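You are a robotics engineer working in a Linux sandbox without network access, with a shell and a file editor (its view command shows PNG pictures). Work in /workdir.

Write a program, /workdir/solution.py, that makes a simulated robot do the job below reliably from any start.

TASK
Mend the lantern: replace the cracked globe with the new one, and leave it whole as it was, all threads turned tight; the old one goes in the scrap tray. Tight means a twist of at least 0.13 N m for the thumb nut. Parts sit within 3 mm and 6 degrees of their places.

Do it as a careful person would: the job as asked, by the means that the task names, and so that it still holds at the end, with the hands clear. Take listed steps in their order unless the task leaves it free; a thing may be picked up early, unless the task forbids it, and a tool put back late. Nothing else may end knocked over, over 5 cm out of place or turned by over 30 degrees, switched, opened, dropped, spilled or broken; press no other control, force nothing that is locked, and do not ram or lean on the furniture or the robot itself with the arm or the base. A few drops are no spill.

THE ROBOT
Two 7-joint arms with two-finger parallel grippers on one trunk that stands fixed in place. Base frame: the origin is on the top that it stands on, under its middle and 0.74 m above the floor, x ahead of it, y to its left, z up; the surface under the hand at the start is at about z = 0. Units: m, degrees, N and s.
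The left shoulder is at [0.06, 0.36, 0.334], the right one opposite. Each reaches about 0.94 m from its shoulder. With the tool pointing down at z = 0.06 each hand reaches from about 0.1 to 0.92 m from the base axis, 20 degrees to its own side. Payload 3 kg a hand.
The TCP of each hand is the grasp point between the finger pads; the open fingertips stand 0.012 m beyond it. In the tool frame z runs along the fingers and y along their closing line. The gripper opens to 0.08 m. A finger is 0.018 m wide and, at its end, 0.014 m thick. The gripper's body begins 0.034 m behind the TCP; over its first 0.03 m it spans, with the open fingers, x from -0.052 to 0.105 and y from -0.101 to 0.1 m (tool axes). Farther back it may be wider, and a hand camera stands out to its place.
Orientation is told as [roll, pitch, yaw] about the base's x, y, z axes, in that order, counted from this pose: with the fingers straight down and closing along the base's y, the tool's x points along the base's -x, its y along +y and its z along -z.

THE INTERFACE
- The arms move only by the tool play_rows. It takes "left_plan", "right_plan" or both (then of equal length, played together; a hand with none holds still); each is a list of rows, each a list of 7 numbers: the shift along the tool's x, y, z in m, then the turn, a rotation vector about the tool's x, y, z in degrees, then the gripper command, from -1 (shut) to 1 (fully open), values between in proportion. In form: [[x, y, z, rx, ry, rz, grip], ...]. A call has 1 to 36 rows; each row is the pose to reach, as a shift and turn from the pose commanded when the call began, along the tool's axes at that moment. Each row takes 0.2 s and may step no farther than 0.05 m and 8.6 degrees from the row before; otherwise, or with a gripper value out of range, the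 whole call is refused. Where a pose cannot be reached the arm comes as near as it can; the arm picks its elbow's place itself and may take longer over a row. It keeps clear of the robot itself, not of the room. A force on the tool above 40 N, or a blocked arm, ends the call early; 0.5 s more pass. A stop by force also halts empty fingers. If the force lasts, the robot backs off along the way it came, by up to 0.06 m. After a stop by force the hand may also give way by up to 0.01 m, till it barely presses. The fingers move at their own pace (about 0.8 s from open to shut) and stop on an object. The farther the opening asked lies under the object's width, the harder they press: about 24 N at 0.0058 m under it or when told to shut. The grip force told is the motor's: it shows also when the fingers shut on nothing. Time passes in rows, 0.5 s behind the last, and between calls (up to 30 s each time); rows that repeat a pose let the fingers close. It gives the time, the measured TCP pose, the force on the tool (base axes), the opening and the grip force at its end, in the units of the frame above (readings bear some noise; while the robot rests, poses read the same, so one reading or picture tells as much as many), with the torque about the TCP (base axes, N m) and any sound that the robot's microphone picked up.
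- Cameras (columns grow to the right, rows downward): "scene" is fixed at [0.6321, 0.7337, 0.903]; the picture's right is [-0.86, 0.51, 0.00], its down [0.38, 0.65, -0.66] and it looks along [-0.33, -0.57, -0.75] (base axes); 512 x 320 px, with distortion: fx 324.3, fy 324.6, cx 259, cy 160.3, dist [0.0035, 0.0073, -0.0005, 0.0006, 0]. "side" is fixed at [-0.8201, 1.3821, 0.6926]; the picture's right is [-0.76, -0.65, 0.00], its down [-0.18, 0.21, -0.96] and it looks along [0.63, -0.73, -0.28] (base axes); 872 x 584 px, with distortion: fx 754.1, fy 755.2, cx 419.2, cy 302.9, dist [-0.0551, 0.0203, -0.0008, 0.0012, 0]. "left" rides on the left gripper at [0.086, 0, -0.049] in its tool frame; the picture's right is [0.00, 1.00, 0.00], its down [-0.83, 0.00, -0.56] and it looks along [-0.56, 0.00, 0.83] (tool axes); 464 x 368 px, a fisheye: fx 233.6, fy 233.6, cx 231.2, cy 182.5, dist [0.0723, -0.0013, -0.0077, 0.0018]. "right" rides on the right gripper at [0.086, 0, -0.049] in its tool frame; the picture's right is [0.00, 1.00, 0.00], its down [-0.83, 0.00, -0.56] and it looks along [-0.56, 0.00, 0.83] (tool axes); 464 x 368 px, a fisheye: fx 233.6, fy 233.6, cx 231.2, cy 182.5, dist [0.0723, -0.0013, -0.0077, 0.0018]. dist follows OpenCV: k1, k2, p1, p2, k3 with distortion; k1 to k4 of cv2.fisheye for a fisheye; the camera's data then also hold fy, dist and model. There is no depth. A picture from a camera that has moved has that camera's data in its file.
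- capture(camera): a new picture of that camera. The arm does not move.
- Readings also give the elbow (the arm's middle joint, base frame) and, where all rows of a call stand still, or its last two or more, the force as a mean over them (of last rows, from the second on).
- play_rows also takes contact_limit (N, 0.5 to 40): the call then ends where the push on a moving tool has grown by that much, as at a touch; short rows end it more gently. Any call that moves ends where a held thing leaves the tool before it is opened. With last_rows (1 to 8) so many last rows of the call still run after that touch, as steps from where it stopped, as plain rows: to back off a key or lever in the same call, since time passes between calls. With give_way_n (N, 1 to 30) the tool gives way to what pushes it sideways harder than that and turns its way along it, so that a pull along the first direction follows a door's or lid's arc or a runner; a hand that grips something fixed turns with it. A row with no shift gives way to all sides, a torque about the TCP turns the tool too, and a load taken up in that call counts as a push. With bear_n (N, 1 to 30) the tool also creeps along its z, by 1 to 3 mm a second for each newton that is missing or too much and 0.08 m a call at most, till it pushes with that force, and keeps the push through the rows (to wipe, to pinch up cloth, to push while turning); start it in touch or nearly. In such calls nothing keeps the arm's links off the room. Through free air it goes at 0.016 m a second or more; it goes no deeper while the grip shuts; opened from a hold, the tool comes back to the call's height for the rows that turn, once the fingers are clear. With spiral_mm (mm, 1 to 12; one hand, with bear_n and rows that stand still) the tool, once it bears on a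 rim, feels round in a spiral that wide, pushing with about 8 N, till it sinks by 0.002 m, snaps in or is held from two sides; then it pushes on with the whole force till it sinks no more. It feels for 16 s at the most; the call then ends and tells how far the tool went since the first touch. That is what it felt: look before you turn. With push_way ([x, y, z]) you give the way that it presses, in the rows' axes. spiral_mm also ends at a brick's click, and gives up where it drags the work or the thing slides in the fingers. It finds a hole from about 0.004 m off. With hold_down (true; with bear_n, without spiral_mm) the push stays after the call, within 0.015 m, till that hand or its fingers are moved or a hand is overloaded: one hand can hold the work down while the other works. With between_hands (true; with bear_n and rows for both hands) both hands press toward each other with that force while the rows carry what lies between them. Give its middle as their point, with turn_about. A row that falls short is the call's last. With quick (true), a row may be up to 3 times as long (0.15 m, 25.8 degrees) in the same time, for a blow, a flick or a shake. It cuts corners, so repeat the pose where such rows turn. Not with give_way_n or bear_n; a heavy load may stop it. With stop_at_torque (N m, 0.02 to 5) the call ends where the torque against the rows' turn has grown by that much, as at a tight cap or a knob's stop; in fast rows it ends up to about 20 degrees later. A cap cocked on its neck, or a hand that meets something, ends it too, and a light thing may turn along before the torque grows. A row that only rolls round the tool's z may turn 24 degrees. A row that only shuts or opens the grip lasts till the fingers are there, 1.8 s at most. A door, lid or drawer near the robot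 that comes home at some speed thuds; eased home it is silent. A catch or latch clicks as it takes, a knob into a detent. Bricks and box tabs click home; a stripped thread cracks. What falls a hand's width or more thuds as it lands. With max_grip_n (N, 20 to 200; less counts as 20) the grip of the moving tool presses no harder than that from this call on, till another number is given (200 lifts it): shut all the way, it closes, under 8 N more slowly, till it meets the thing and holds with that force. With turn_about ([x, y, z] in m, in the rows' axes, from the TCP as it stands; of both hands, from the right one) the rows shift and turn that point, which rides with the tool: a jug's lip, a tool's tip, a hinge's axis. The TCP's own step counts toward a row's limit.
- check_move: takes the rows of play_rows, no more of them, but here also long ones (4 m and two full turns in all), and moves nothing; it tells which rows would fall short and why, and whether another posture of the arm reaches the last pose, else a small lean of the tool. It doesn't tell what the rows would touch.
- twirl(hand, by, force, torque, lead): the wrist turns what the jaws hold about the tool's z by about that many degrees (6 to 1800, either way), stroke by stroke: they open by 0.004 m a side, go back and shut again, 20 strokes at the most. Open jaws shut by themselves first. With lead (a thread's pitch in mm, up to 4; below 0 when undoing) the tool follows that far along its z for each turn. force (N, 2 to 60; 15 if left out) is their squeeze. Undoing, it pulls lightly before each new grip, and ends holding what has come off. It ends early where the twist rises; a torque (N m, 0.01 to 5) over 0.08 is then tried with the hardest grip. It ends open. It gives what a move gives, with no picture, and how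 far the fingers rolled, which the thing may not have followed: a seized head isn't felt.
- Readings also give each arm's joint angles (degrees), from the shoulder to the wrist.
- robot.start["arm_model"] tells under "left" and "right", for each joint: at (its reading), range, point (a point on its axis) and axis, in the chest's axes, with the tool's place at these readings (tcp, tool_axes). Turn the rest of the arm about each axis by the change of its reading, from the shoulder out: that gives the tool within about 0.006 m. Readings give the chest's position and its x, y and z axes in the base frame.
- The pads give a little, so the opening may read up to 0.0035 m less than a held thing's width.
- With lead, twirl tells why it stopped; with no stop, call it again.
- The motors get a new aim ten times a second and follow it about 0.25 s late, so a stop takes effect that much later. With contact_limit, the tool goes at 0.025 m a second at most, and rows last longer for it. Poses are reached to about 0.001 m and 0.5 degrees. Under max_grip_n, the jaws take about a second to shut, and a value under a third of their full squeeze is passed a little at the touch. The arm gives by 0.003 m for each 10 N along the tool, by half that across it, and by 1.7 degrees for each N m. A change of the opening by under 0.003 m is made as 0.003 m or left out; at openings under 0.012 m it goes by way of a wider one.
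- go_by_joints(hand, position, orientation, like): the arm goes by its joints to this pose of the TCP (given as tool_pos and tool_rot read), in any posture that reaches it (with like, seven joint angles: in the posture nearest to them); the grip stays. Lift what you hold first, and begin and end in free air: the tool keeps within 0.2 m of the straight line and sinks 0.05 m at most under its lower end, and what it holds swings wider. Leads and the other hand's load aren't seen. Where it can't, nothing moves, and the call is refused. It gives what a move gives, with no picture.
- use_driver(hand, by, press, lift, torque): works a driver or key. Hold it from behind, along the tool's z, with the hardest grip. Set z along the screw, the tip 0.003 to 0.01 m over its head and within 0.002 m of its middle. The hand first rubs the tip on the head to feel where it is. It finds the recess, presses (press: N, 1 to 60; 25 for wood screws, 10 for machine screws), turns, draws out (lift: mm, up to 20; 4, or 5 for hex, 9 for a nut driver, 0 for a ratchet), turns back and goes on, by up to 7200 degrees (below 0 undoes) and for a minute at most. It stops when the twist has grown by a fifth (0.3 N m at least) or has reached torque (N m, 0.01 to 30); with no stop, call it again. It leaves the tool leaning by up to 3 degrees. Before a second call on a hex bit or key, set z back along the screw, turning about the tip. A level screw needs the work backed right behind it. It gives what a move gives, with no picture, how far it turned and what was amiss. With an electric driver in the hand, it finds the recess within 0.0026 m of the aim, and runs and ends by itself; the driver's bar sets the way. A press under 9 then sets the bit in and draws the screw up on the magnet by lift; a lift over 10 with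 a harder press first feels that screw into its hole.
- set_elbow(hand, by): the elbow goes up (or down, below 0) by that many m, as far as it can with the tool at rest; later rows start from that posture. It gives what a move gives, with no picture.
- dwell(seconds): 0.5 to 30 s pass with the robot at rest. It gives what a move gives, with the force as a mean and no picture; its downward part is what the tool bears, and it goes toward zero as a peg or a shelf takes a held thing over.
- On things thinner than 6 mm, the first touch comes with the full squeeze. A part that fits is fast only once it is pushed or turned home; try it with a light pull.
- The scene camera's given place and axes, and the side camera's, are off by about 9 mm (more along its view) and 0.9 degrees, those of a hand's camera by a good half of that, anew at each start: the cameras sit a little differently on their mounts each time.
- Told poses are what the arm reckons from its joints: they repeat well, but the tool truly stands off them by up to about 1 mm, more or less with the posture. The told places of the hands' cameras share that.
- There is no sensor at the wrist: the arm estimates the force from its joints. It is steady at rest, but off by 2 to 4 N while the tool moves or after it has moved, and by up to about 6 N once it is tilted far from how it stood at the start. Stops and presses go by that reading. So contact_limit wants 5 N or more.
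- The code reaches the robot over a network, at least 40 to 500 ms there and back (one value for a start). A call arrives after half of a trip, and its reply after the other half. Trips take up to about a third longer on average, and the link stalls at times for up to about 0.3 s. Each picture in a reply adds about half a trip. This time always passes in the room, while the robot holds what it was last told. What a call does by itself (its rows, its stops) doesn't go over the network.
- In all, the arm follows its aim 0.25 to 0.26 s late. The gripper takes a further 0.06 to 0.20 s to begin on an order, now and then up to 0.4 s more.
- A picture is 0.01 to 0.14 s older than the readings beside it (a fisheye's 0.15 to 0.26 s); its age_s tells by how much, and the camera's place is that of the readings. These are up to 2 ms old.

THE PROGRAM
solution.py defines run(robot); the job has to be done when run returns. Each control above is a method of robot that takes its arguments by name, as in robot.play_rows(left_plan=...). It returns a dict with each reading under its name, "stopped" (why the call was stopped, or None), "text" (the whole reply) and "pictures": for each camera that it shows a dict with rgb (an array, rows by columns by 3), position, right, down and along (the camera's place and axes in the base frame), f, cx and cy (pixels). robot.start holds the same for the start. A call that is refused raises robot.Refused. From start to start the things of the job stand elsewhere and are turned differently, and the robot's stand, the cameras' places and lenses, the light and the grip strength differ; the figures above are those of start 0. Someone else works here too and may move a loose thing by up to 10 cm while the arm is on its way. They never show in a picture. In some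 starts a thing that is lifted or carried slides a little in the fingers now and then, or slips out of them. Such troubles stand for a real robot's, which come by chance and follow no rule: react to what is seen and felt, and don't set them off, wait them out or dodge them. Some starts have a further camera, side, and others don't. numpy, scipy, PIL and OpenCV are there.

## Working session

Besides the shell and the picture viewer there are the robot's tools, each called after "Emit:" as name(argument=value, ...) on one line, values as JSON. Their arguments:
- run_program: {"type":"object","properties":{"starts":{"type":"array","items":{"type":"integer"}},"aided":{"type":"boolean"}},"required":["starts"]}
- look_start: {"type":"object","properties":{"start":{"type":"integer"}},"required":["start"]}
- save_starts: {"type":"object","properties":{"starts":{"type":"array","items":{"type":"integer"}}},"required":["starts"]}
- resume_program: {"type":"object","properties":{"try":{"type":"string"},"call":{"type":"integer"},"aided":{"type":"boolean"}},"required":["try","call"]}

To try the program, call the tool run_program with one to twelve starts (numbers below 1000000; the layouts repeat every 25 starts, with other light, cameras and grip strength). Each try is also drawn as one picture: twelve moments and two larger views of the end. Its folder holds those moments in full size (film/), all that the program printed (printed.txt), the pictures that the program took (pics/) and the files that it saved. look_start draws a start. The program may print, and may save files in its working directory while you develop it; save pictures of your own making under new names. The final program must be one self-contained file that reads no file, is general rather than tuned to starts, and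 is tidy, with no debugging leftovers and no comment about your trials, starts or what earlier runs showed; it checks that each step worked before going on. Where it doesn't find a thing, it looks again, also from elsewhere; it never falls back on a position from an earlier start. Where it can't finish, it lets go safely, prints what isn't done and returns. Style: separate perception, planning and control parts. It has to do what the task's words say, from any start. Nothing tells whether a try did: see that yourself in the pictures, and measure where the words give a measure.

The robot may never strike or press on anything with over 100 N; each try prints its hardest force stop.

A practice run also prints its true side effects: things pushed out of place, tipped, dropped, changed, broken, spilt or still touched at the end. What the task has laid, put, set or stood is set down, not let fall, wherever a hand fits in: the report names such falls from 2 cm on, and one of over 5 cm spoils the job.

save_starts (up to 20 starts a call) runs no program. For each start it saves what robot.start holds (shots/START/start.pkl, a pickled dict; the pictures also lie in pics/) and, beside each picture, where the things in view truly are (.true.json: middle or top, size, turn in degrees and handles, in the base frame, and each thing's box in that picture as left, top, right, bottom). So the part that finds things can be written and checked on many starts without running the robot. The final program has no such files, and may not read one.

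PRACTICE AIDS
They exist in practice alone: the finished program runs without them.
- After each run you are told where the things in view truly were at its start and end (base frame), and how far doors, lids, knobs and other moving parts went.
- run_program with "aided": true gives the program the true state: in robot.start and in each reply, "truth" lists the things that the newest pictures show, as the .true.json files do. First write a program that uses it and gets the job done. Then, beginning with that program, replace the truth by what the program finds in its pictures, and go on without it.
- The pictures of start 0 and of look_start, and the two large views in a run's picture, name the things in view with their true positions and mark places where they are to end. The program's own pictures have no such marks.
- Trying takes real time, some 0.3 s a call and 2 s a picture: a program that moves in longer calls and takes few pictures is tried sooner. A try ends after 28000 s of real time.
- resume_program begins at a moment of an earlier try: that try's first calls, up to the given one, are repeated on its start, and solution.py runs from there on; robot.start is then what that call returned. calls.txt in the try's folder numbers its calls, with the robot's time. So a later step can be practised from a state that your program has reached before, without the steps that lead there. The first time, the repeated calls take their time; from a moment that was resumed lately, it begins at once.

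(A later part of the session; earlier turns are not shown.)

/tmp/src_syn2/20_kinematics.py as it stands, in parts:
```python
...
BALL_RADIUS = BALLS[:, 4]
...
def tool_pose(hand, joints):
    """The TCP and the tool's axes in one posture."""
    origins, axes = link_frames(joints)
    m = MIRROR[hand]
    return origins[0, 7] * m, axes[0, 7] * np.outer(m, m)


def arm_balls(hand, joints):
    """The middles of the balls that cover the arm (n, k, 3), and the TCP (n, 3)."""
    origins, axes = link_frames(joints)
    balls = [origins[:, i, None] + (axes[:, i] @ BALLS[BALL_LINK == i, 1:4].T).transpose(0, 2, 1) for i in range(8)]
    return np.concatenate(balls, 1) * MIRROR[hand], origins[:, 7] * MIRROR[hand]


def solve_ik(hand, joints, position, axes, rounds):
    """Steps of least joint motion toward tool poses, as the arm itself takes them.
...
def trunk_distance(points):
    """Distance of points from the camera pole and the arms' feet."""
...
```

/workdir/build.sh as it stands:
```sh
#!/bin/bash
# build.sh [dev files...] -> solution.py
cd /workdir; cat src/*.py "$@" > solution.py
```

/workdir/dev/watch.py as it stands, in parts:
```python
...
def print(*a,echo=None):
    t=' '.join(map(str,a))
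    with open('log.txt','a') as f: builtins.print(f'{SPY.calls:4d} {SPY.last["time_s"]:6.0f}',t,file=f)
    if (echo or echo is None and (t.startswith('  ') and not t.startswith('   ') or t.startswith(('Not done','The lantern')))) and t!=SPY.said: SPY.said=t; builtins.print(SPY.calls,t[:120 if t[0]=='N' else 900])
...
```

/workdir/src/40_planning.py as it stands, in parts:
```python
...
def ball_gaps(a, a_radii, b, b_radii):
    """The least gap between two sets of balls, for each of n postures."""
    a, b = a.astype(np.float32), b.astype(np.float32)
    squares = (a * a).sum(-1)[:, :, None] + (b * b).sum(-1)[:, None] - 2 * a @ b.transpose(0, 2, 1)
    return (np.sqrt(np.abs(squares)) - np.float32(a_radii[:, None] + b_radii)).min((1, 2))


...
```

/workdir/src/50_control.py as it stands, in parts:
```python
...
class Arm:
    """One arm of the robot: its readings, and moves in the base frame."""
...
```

View /workdir/pics/m1026.png

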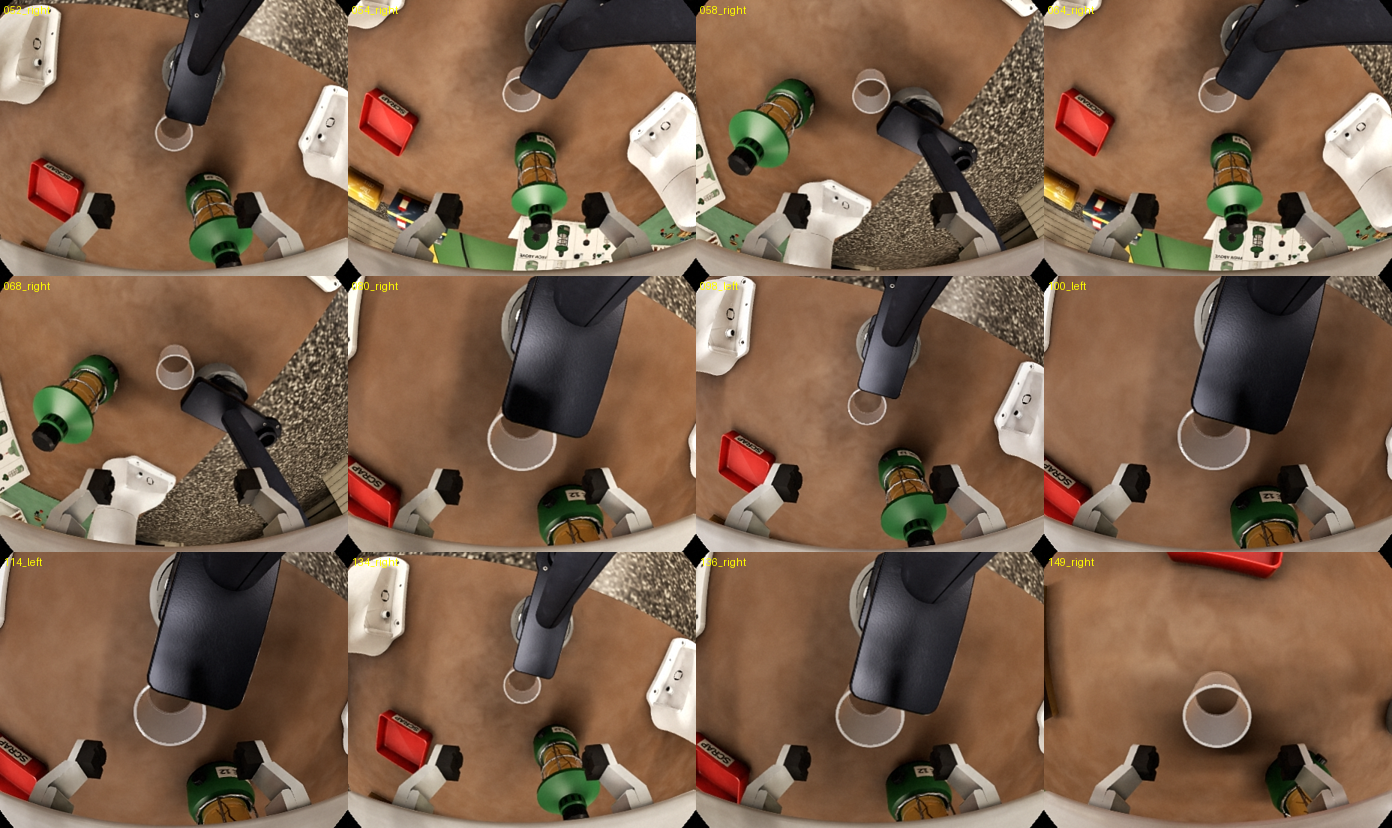

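View /workdir/runs/068_start1030/film.png

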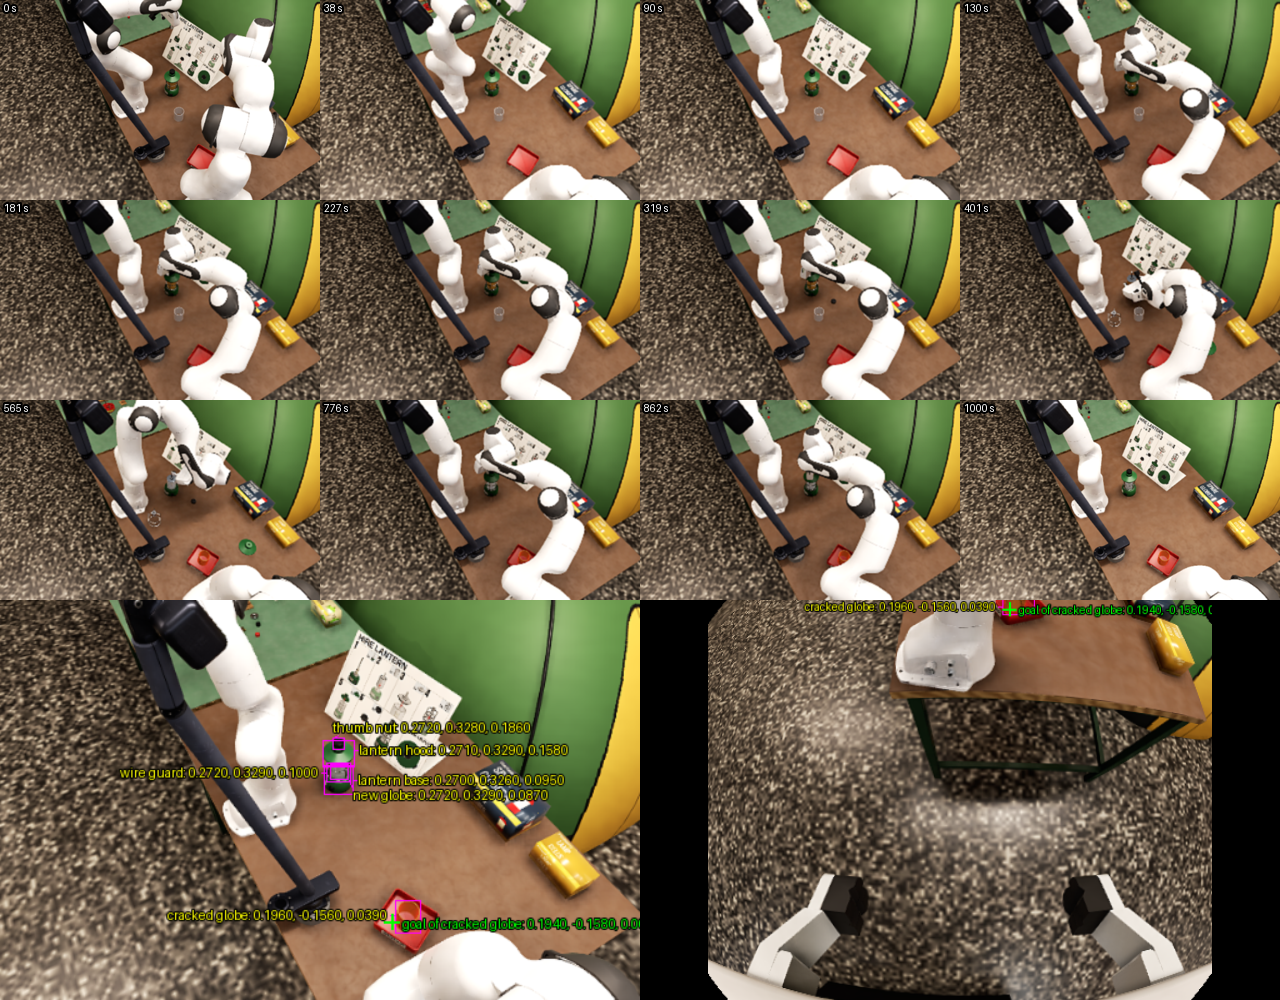

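```bash
cd /workdir; cat > dev/e81.py <<'E'

def run(robot):
    print(robot.start['text'][:1100])
E
./build.sh dev/e81.py; cat src/31_view.py
```

```text
SPACING = {'fine': 0.018, 'coarse': 0.035}    # radians between the points of an outline


def ramp(value, low, high):
    return np.clip((value - low) / (high - low), 0, 1)


def edge_map(rgb):
    """For each pixel the cosine and sine of twice an edge's direction, scaled from 0 (no edge) to 1 (on an edge)."""
    down, right = np.gradient(cv2.GaussianBlur(np.sqrt(np.float32(rgb) + 8), (0, 0), 1.), axis=(0, 1))
    xx, yy, xy = (right * right).sum(2), (down * down).sum(2), (right * down).sum(2)
    scale = cv2.dilate(xx + yy, np.ones((3, 3))) + 4 * np.median(xx + yy) + 0.03
    return np.dstack([xx - yy, 2 * xy]) / scale[..., None]


class View:
    """A picture from a hand's camera, with the camera's true place."""

    def __init__(self, picture, mount, opening):
        told = np.column_stack([picture[name] for name in ('right', 'down', 'along')])
        self.picture = picture
        self.eye, self.axes = picture['position'] + told @ mount[:3], told @ Rotation.from_rotvec(mount[3:]).as_matrix()
        self.tool_axes = told @ CAMERA_AXES.T
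        self.tcp = picture['position'] - self.tool_axes @ CAMERA
        logs = np.log(cv2.GaussianBlur(np.float32(picture['rgb']), (0, 0), 1.2) + 6)
        self.hue, self.light = logs[..., ::2] - logs[..., 1:2], logs.mean(2)
        edges = edge_map(picture['rgb'])
        self.edges = {'fine': edges, 'coarse': 1.4 * cv2.GaussianBlur(edges, (0, 0), 1.8)}
        self.colours = {}
        rows, columns = np.indices(self.light.shape)
        self.clear = np.uint8(np.hypot(rows - picture['cy'], columns - picture['cx']) < 1.15 * picture['f'])
        for side in (-1, 1):
            corners = (HAND_CORNERS - [0, 0.04 - opening / 2, 0]) * [1, side, 1]
            for piece in FINGER_PIECES:
                self.hide(self.tcp + corners[list(piece)] @ self.tool_axes.T)
        for y in np.arange(-0.1, 0.1, 0.02):
            body = [(0.0144, y + step, z) for step in (0, 0.02) for z in (-0.035, -0.06)]
            self.hide(self.tcp + body @ self.tool_axes.T)

    def pixels(self, points):
        return project(self.picture, (points - self.eye) @ self.axes)

    def hide(self, points):
        """Leave out what lies behind the solid with these corners."""
        hull = cv2.convexHull(np.int32(np.round(self.pixels(points))))
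        cv2.fillConvexPoly(self.clear, hull, 0)
        cv2.polylines(self.clear, [hull], True, 0, 5)

    def without(self, things):
        """The same view less what these things hide. things lists them with their feet."""
        view = copy(self)
        view.clear = self.clear.copy()
        for thing, foot in things:
            if thing is not TRAY and (foot - self.eye) @ self.axes[:, 2] > 0:
                view.hide(np.concatenate([foot + height * UP + drum.radius * level(np.arange(0., 360., 15))
                                          for drum in thing.shape for height in (drum.bottom, drum.top)]))
        return view

    def sort_colours(self, table_hue):
        """Rate each pixel for each colour. Hues count from the table's, which takes out the camera's cast."""
        red, blue = np.moveaxis(self.hue - np.float32(table_hue), -1, 0)
        table = 1 - ramp(np.hypot((red + 0.7 * blue) / 0.11, (blue - red + 0.05) / 0.2), 0.8, 1.2)
        light = self.light - np.average(self.light, weights=table + 0.01)
        green, scarlet = ramp(-red, 0.35, 0.55), ramp(red + blue, 0.3, 0.6)
        pale = ramp(blue - red, 0.1, 0.25) * ramp(light, -0.7, -0.3) * (1 - green)
        self.colours = dict(table=table, green=green, red=scarlet, amber=ramp(-blue, 0.15, 0.35) * (1 - green),
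                            pale=pale, glass=pale, white=pale * ramp(light, 0.15, 0.35),
                            black=ramp(-light, 0.4, 0.8) * (1 - green) * (1 - scarlet),
                            edge=np.linalg.norm(self.edges['fine'], axis=2))

    def rate(self, outline, points, tangents, grain):
        """How well the picture bears out each point of the outline, for each of n placings; and which are in sight."""
        pixels = self.pixels(points)
        rating = np.zeros(pixels.shape[:2], np.float32)
        for colour in set(outline.colours):
            some = outline.colours == colour
            if colour:
                rating[:, some] = sample(self.colours[colour], pixels[:, some])
            else:
                middle = points[:, some].mean(0)
                x, y = (self.pixels(middle + 0.001 * tangents[some]) - self.pixels(middle)).T
                direction = np.column_stack([y * y - x * x, -2 * x * y]) / (x * x + y * y + 1e-9)[:, None]
                rating[:, some] = (sample(self.edges[grain], pixels[:, some]) * direction).sum(-1)
        return rating, sample(self.clear, pixels)


class Outline:
    """What a camera sees of a stack of things: points on their edges, and points on their faces with their colours."""

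    def __init__(self, stack, eye, spacing):
        """stack gives each thing's foot; spacing is the angle between points as seen from the eye."""
        drums = [(thing, drum, foot + drum.offset) for thing, foot in stack.items()
                 for drum in (GLOBE_RIM if thing is NEW_GLOBE and LANTERN in stack else thing.shape)]
        pieces = []
        for thing, drum, foot in drums:
            step = spacing * np.linalg.norm(foot + drum.top * UP - eye)
            headings = np.linspace(0, 360, int(6.3 * drum.radius / step) + 6, endpoint=False) + 7777 * drum.radius
            toward = (eye - foot)[:2]
            facing = np.degrees(np.arctan2(toward[1], toward[0]))
            half = np.degrees(np.arccos(drum.radius / max(drum.radius, np.hypot(*toward))))
            heights = np.arange(drum.bottom + step / 2, drum.top, 1.5 * step)[:, None, None] * UP
            sides, front = (foot + (heights + drum.radius * level(facing + half * np.array([-share, share]))).reshape(-1, 3)
                            for share in (1, 0.5))
            if drum.edged:
                pieces += [(thing, foot + drum.radius * level(headings) + height * UP, level(headings + 90), '')
                           for height in {drum.bottom, drum.top} if drum.radius > 0.003] + [(thing, sides, UP, '')]
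            if drum.colour:
                pieces.append((thing, front, UP, drum.colour))
            if drum.colour not in ('', 'glass'):
                pieces += [(thing, foot + 0.8 * drum.radius * level(headings[::2]) + height * UP, UP, drum.colour)
                           for height in {drum.bottom, drum.top}]
        owners, points, tangents, colours = (np.concatenate(column) for column in zip(*(
            (np.full(len(points), thing), points, np.broadcast_to(tangent, points.shape), np.full(len(points), colour, object))
            for thing, points, tangent, colour in pieces)))
        rays = eye - points
        seen = (colours != '') | (tangents[:, 2] > 0) | (np.abs((tangents * rays).sum(1)) < 0.8 * np.linalg.norm(rays, axis=1))
        for thing, drum, foot in drums:
            if drum.colour:
                first, last = np.sort(np.clip((foot[2] + [[drum.bottom], [drum.top]] - points[:, 2]) / rays[:, 2], 0, 1), 0)
                offset = (points - foot)[:, :2]
                nearest = np.clip(-(offset * rays[:, :2]).sum(1) / np.square(rays[:, :2]).sum(1), first, last)
                behind = (np.linalg.norm(offset + nearest[:, None] * rays[:, :2], axis=1) < drum.radius - 0.0006) & (last > 1e-4)
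                seen &= ~behind | ((drum.colour == 'glass') & (colours == ''))
        self.points, self.tangents, self.owners, self.colours = points[seen], tangents[seen], owners[seen], colours[seen]


def shifted(stack, shift):
    return {thing: foot + shift for thing, foot in stack.items()}


def match(views, stack, moves, grain, only=None):
    """How well the views show the stack, or only that thing of it, after each of some similar moves.

    A move is a shift. It may come with a turn about the origin (a rotation vector), which is made first.
    """
    turns = Rotation.from_rotvec(np.pad(moves, ((0, 0), (0, 6 - moves.shape[1])))[:, 3:])
    turns, usual = turns.inv().as_matrix(), turns.mean()
    sums = np.zeros((2, 3, len(moves)))
    for view in views:
        outline = Outline(stack, usual.inv().apply(view.eye - moves[:, :3].mean(0)), SPACING[grain])
        rating, seen = view.rate(outline, outline.points @ turns + moves[:, None, :3], usual.apply(outline.tangents), grain)
        counts = (outline.owners == only) | (only is None)
        for total, some in zip(sums, (counts & (outline.colours == ''), counts & (outline.colours != ''))):
            total += (rating * seen)[:, some].sum(1), seen[:, some].sum(1), np.full(len(moves), some.sum())
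    edges, colours = sums[:, 0] / np.maximum(sums[:, 1], 0.4 * sums[:, 2] + 1e-6)
    if sums[:, 2, 0].all():
        return edges * (0.6 + 0.6 * colours) + 0.1 * colours
    return 1.2 * edges if sums[0, 2, 0] else colours - 0.25


def grid(reach, step):
    """Level shifts that fill a square."""
    ticks = np.arange(-reach, reach + step / 2, step)
    return np.stack(np.meshgrid(ticks, ticks, [0.]), -1).reshape(-1, 3)


def best_guesses(score, guesses, tile):
    """The best guess of each group, the likeliest first.

    A guess begins with a shift. Those of a group lie in one square of that width and are otherwise alike.
    """
    groups = np.unique(np.column_stack([np.round(guesses[:, :3] / tile), guesses[:, 3:]]), axis=0, return_inverse=True)[1]
    found = []
    for some in (guesses[groups == index] for index in np.unique(groups)):
        scores = score(some)
        found.append((scores.max(), some[scores.argmax()]))
    return [guess for _, guess in sorted(found, key=lambda entry: -entry[0])]
```

Emit:
resume_program(try="068_start1030", call=587)

```text
start 1030: the program ran to its end; ended at 912 s after 0 calls; force stops 0; side effects: none; picture: runs/070_start1030/film.png
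truly, at the start (base frame, m): lantern base middle [0.286, 0.316, 0.095], turned -99.0 degrees; new globe middle [0.224, 0.132, 0.035], turned 171.0 degrees; lantern reflector middle [0.286, 0.319, 0.126], turned -99.0 degrees; wire guard middle [0.286, 0.319, 0.101], turned -99.0 degrees; lantern hood middle [0.286, 0.319, 0.158], turned -99.0 degrees; thumb nut middle [0.286, 0.319, 0.186], turned -99.0 degrees; cracked globe middle [0.286, 0.319, 0.087], turned -99.0 degrees; lamp scrap top [0.194, -0.158, 0.004], turned -65.0 degrees; leaflet middle [0.524, 0.435, 0.133], turned -77.0 degrees; spare globes box middle [0.65, 0.0, 0.045], turned -89.0 degrees
truly, at the end (base frame, m): lantern base middle [0.275, 0.322, 0.095], turned -105.0 degrees; new globe middle [0.276, 0.325, 0.087], turned 155.0 degrees; wire guard middle [0.276, 0.325, 0.101], turned -107.0 degrees; lantern hood middle [0.276, 0.325, 0.158], turned -106.0 degrees; thumb nut middle [0.276, 0.324, 0.186], turned 120.0 degrees; cracked globe middle [0.196, -0.156, 0.039], turned -105.0 degrees; lamp scrap top [0.194, -0.158, 0.004], turned -65.0 degrees; leaflet middle [0.524, 0.435, 0.133], turned -77.0 degrees
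time_s: 912.1
left_tool_pos: [0.0441, 0.7972, 0.408]
left_tool_rot: [-12.1, 40.0, 82.7]
left_contact_force: [0.4, 1.3, -1.8]
left_torque: [-0.47, -0.04, -0.29]
left_opening: 0.0798
left_grip_force: 0.0
left_joint angles: [-149.5, 10.9, 59.4, 99.0, 0.0, 116.0, 0.1]
left_elbow: [0.0089, 0.472, 0.6361]
right_tool_pos: [0.2822, 0.3241, 0.1869]
right_tool_rot: [-0.2, 0.1, -135.0]
right_contact_force: [-0.5, 0.2, 0.8]
right_torque: [0.05, -0.21, -0.01]
right_opening: 0.0475
right_grip_force: 0.0
right_joint angles: [30.8, 58.4, 61.4, 80.4, -51.9, 71.5, -128.4]
right_elbow: [0.2719, -0.1489, 0.4661]
right joints allow a turn about the tool's z of: [270.0, -80.0]
chest position: [-0.0002, -0.0001, 0.3339]
chest axes: [[1.0, 0.0, 0.0], [0.0, 1.0, 0.0], [0.0, 0.0, 1.0]]
```

Emit:
resume_program(try="068_start1030", call=590)

```text
start 1030: the program ran to its end; ended at 919 s after 0 calls; force stops 0; side effects: none; picture: runs/071_start1030/film.png
truly, at the start (base frame, m): lantern base middle [0.286, 0.316, 0.095], turned -99.0 degrees; new globe middle [0.224, 0.132, 0.035], turned 171.0 degrees; lantern reflector middle [0.286, 0.319, 0.126], turned -99.0 degrees; wire guard middle [0.286, 0.319, 0.101], turned -99.0 degrees; lantern hood middle [0.286, 0.319, 0.158], turned -99.0 degrees; thumb nut middle [0.286, 0.319, 0.186], turned -99.0 degrees; cracked globe middle [0.286, 0.319, 0.087], turned -99.0 degrees; lamp scrap top [0.194, -0.158, 0.004], turned -65.0 degrees; leaflet middle [0.524, 0.435, 0.133], turned -77.0 degrees; spare globes box middle [0.65, 0.0, 0.045], turned -89.0 degrees
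truly, at the end (base frame, m): lantern base middle [0.275, 0.322, 0.095], turned -105.0 degrees; new globe middle [0.276, 0.325, 0.087], turned 155.0 degrees; wire guard middle [0.276, 0.325, 0.101], turned -107.0 degrees; lantern hood middle [0.276, 0.325, 0.158], turned -106.0 degrees; thumb nut middle [0.276, 0.324, 0.186], turned 120.0 degrees; cracked globe middle [0.196, -0.156, 0.039], turned -105.0 degrees; lamp scrap top [0.194, -0.158, 0.004], turned -65.0 degrees
time_s: 919.0
left_tool_pos: [0.0443, 0.7972, 0.408]
left_tool_rot: [-12.1, 40.0, 82.6]
left_contact_force: [0.3, 1.3, -1.5]
left_torque: [-0.46, -0.04, -0.27]
left_opening: 0.0798
left_grip_force: 0.0
left_joint angles: [-149.4, 10.9, 59.4, 99.0, 0.0, 116.0, 0.1]
left_elbow: [0.0089, 0.472, 0.6361]
right_tool_pos: [0.2948, 0.2746, 0.4961]
right_tool_rot: [-1.1, 2.6, -163.1]
right_contact_force: [-0.6, 0.9, -0.3]
right_torque: [-0.11, -0.26, -0.11]
right_opening: 0.08
right_grip_force: 0.0
right_joint angles: [28.6, 45.7, 81.0, 59.3, -49.3, 103.4, -107.3]
right_elbow: [0.2269, -0.1759, 0.5461]
chest position: [-0.0002, -0.0001, 0.3339]
chest axes: [[1.0, 0.0, 0.0], [0.0, 1.0, 0.0], [0.0, 0.0, 1.0]]
```

```bash
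cd /workdir; tail -4 solution.py
```

```text
    Job(robot).run()

def run(robot):
    print(robot.start['text'][:1100])
```

Emit:
resume_program(try="068_start1030", call=592)

```text
start 1030: the program ran to its end; ended at 922 s after 0 calls; force stops 0; side effects: none; picture: runs/072_start1030/film.png
truly, at the start (base frame, m): lantern base middle [0.286, 0.316, 0.095], turned -99.0 degrees; new globe middle [0.224, 0.132, 0.035], turned 171.0 degrees; lantern reflector middle [0.286, 0.319, 0.126], turned -99.0 degrees; wire guard middle [0.286, 0.319, 0.101], turned -99.0 degrees; lantern hood middle [0.286, 0.319, 0.158], turned -99.0 degrees; thumb nut middle [0.286, 0.319, 0.186], turned -99.0 degrees; cracked globe middle [0.286, 0.319, 0.087], turned -99.0 degrees; lamp scrap top [0.194, -0.158, 0.004], turned -65.0 degrees; leaflet middle [0.524, 0.435, 0.133], turned -77.0 degrees; spare globes box middle [0.65, 0.0, 0.045], turned -89.0 degrees
truly, at the end (base frame, m): lantern base middle [0.275, 0.322, 0.095], turned -105.0 degrees; new globe middle [0.276, 0.325, 0.087], turned 155.0 degrees; wire guard middle [0.276, 0.325, 0.101], turned -107.0 degrees; lantern hood middle [0.276, 0.325, 0.158], turned -106.0 degrees; thumb nut middle [0.276, 0.324, 0.186], turned 120.0 degrees; cracked globe middle [0.196, -0.156, 0.039], turned -105.0 degrees; lamp scrap top [0.194, -0.158, 0.004], turned -65.0 degrees
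time_s: 921.8
left_tool_pos: [0.0444, 0.7972, 0.4079]
left_tool_rot: [-12.1, 40.0, 82.6]
left_contact_force: [1.1, 1.5, -1.5]
left_torque: [-0.52, 0.01, -0.26]
left_opening: 0.0798
left_grip_force: 0.0
left_joint angles: [-149.4, 10.8, 59.4, 99.1, 0.0, 116.0, 0.1]
left_elbow: [0.0099, 0.472, 0.6371]
right_tool_pos: [0.2591, -0.0495, 0.7554]
right_tool_rot: [10.5, -9.7, 151.1]
right_contact_force: [-0.3, -0.6, 1.0]
right_torque: [0.16, -0.08, 0.13]
right_opening: 0.08
right_grip_force: 0.0
right_joint angles: [26.5, 31.9, 117.7, 17.4, -58.2, 160.5, -63.9]
right_elbow: [0.1479, -0.2349, 0.6231]
chest position: [-0.0003, -0.0001, 0.3339]
chest axes: [[1.0, -0.0001, 0.0002], [0.0001, 1.0, -0.0002], [-0.0002, 0.0002, 1.0]]
```

```bash
cd /workdir; cat > dev/e81.py <<'E'

def run(robot):
    print({k:v for k,v in robot.start.items() if k in ('stopped','heard','time_s')})
    arm=Arm(robot,'right')
    for q in ([26.5, 31.9, 117.7, 17.4, -58.2, 160.5, -63.9],[27, 37, 98, 40, -48, 132, -86],[28.6, 45.7, 81.0, 59.3, -49.3, 103.4, -107.3]):
        q=np.array(q); p,a=tool_pose('right',q); b=arm_balls('right',q)[0][0]
        print(q,'freedom',solve_ik('right',q[None],p[None],a[None],0)[2].round(4),'to trunk',(trunk_distance(b)-BALL_RADIUS)[9:].min().round(3),'to left arm',ball_gaps(b[None],BALL_RADIUS,arm_balls('left',robot.start['left_joint angles'])[0],BALL_RADIUS).round(3))
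E
./build.sh dev/e81.py
```

```text
(no output)
```

Emit:
resume_program(try="068_start1030", call=592)

```text
start 1030: the program ran to its end; ended at 922 s after 0 calls; force stops 0; side effects: none; picture: runs/073_start1030/film.png
truly, at the start (base frame, m): lantern base middle [0.286, 0.316, 0.095], turned -99.0 degrees; new globe middle [0.224, 0.132, 0.035], turned 171.0 degrees; lantern reflector middle [0.286, 0.319, 0.126], turned -99.0 degrees; wire guard middle [0.286, 0.319, 0.101], turned -99.0 degrees; lantern hood middle [0.286, 0.319, 0.158], turned -99.0 degrees; thumb nut middle [0.286, 0.319, 0.186], turned -99.0 degrees; cracked globe middle [0.286, 0.319, 0.087], turned -99.0 degrees; lamp scrap top [0.194, -0.158, 0.004], turned -65.0 degrees; leaflet middle [0.524, 0.435, 0.133], turned -77.0 degrees; spare globes box middle [0.65, 0.0, 0.045], turned -89.0 degrees
truly, at the end (base frame, m): lantern base middle [0.275, 0.322, 0.095], turned -105.0 degrees; new globe middle [0.276, 0.325, 0.087], turned 155.0 degrees; wire guard middle [0.276, 0.325, 0.101], turned -107.0 degrees; lantern hood middle [0.276, 0.325, 0.158], turned -106.0 degrees; thumb nut middle [0.276, 0.324, 0.186], turned 120.0 degrees; cracked globe middle [0.196, -0.156, 0.039], turned -105.0 degrees; lamp scrap top [0.194, -0.158, 0.004], turned -65.0 degrees
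{'stopped': None, 'time_s': 921.8}
[ 26.5  31.9 117.7  17.4 -58.2 160.5 -63.9] freedom [0.0032] to trunk 0.254 to left arm [0.421]
[ 27  37  98  40 -48 132 -86] freedom [0.0164] to trunk 0.262 to left arm [0.252]
[  28.6   45.7   81.    59.3  -49.3  103.4 -107.3] freedom [0.0578] to trunk 0.253 to left arm [0.152]
```

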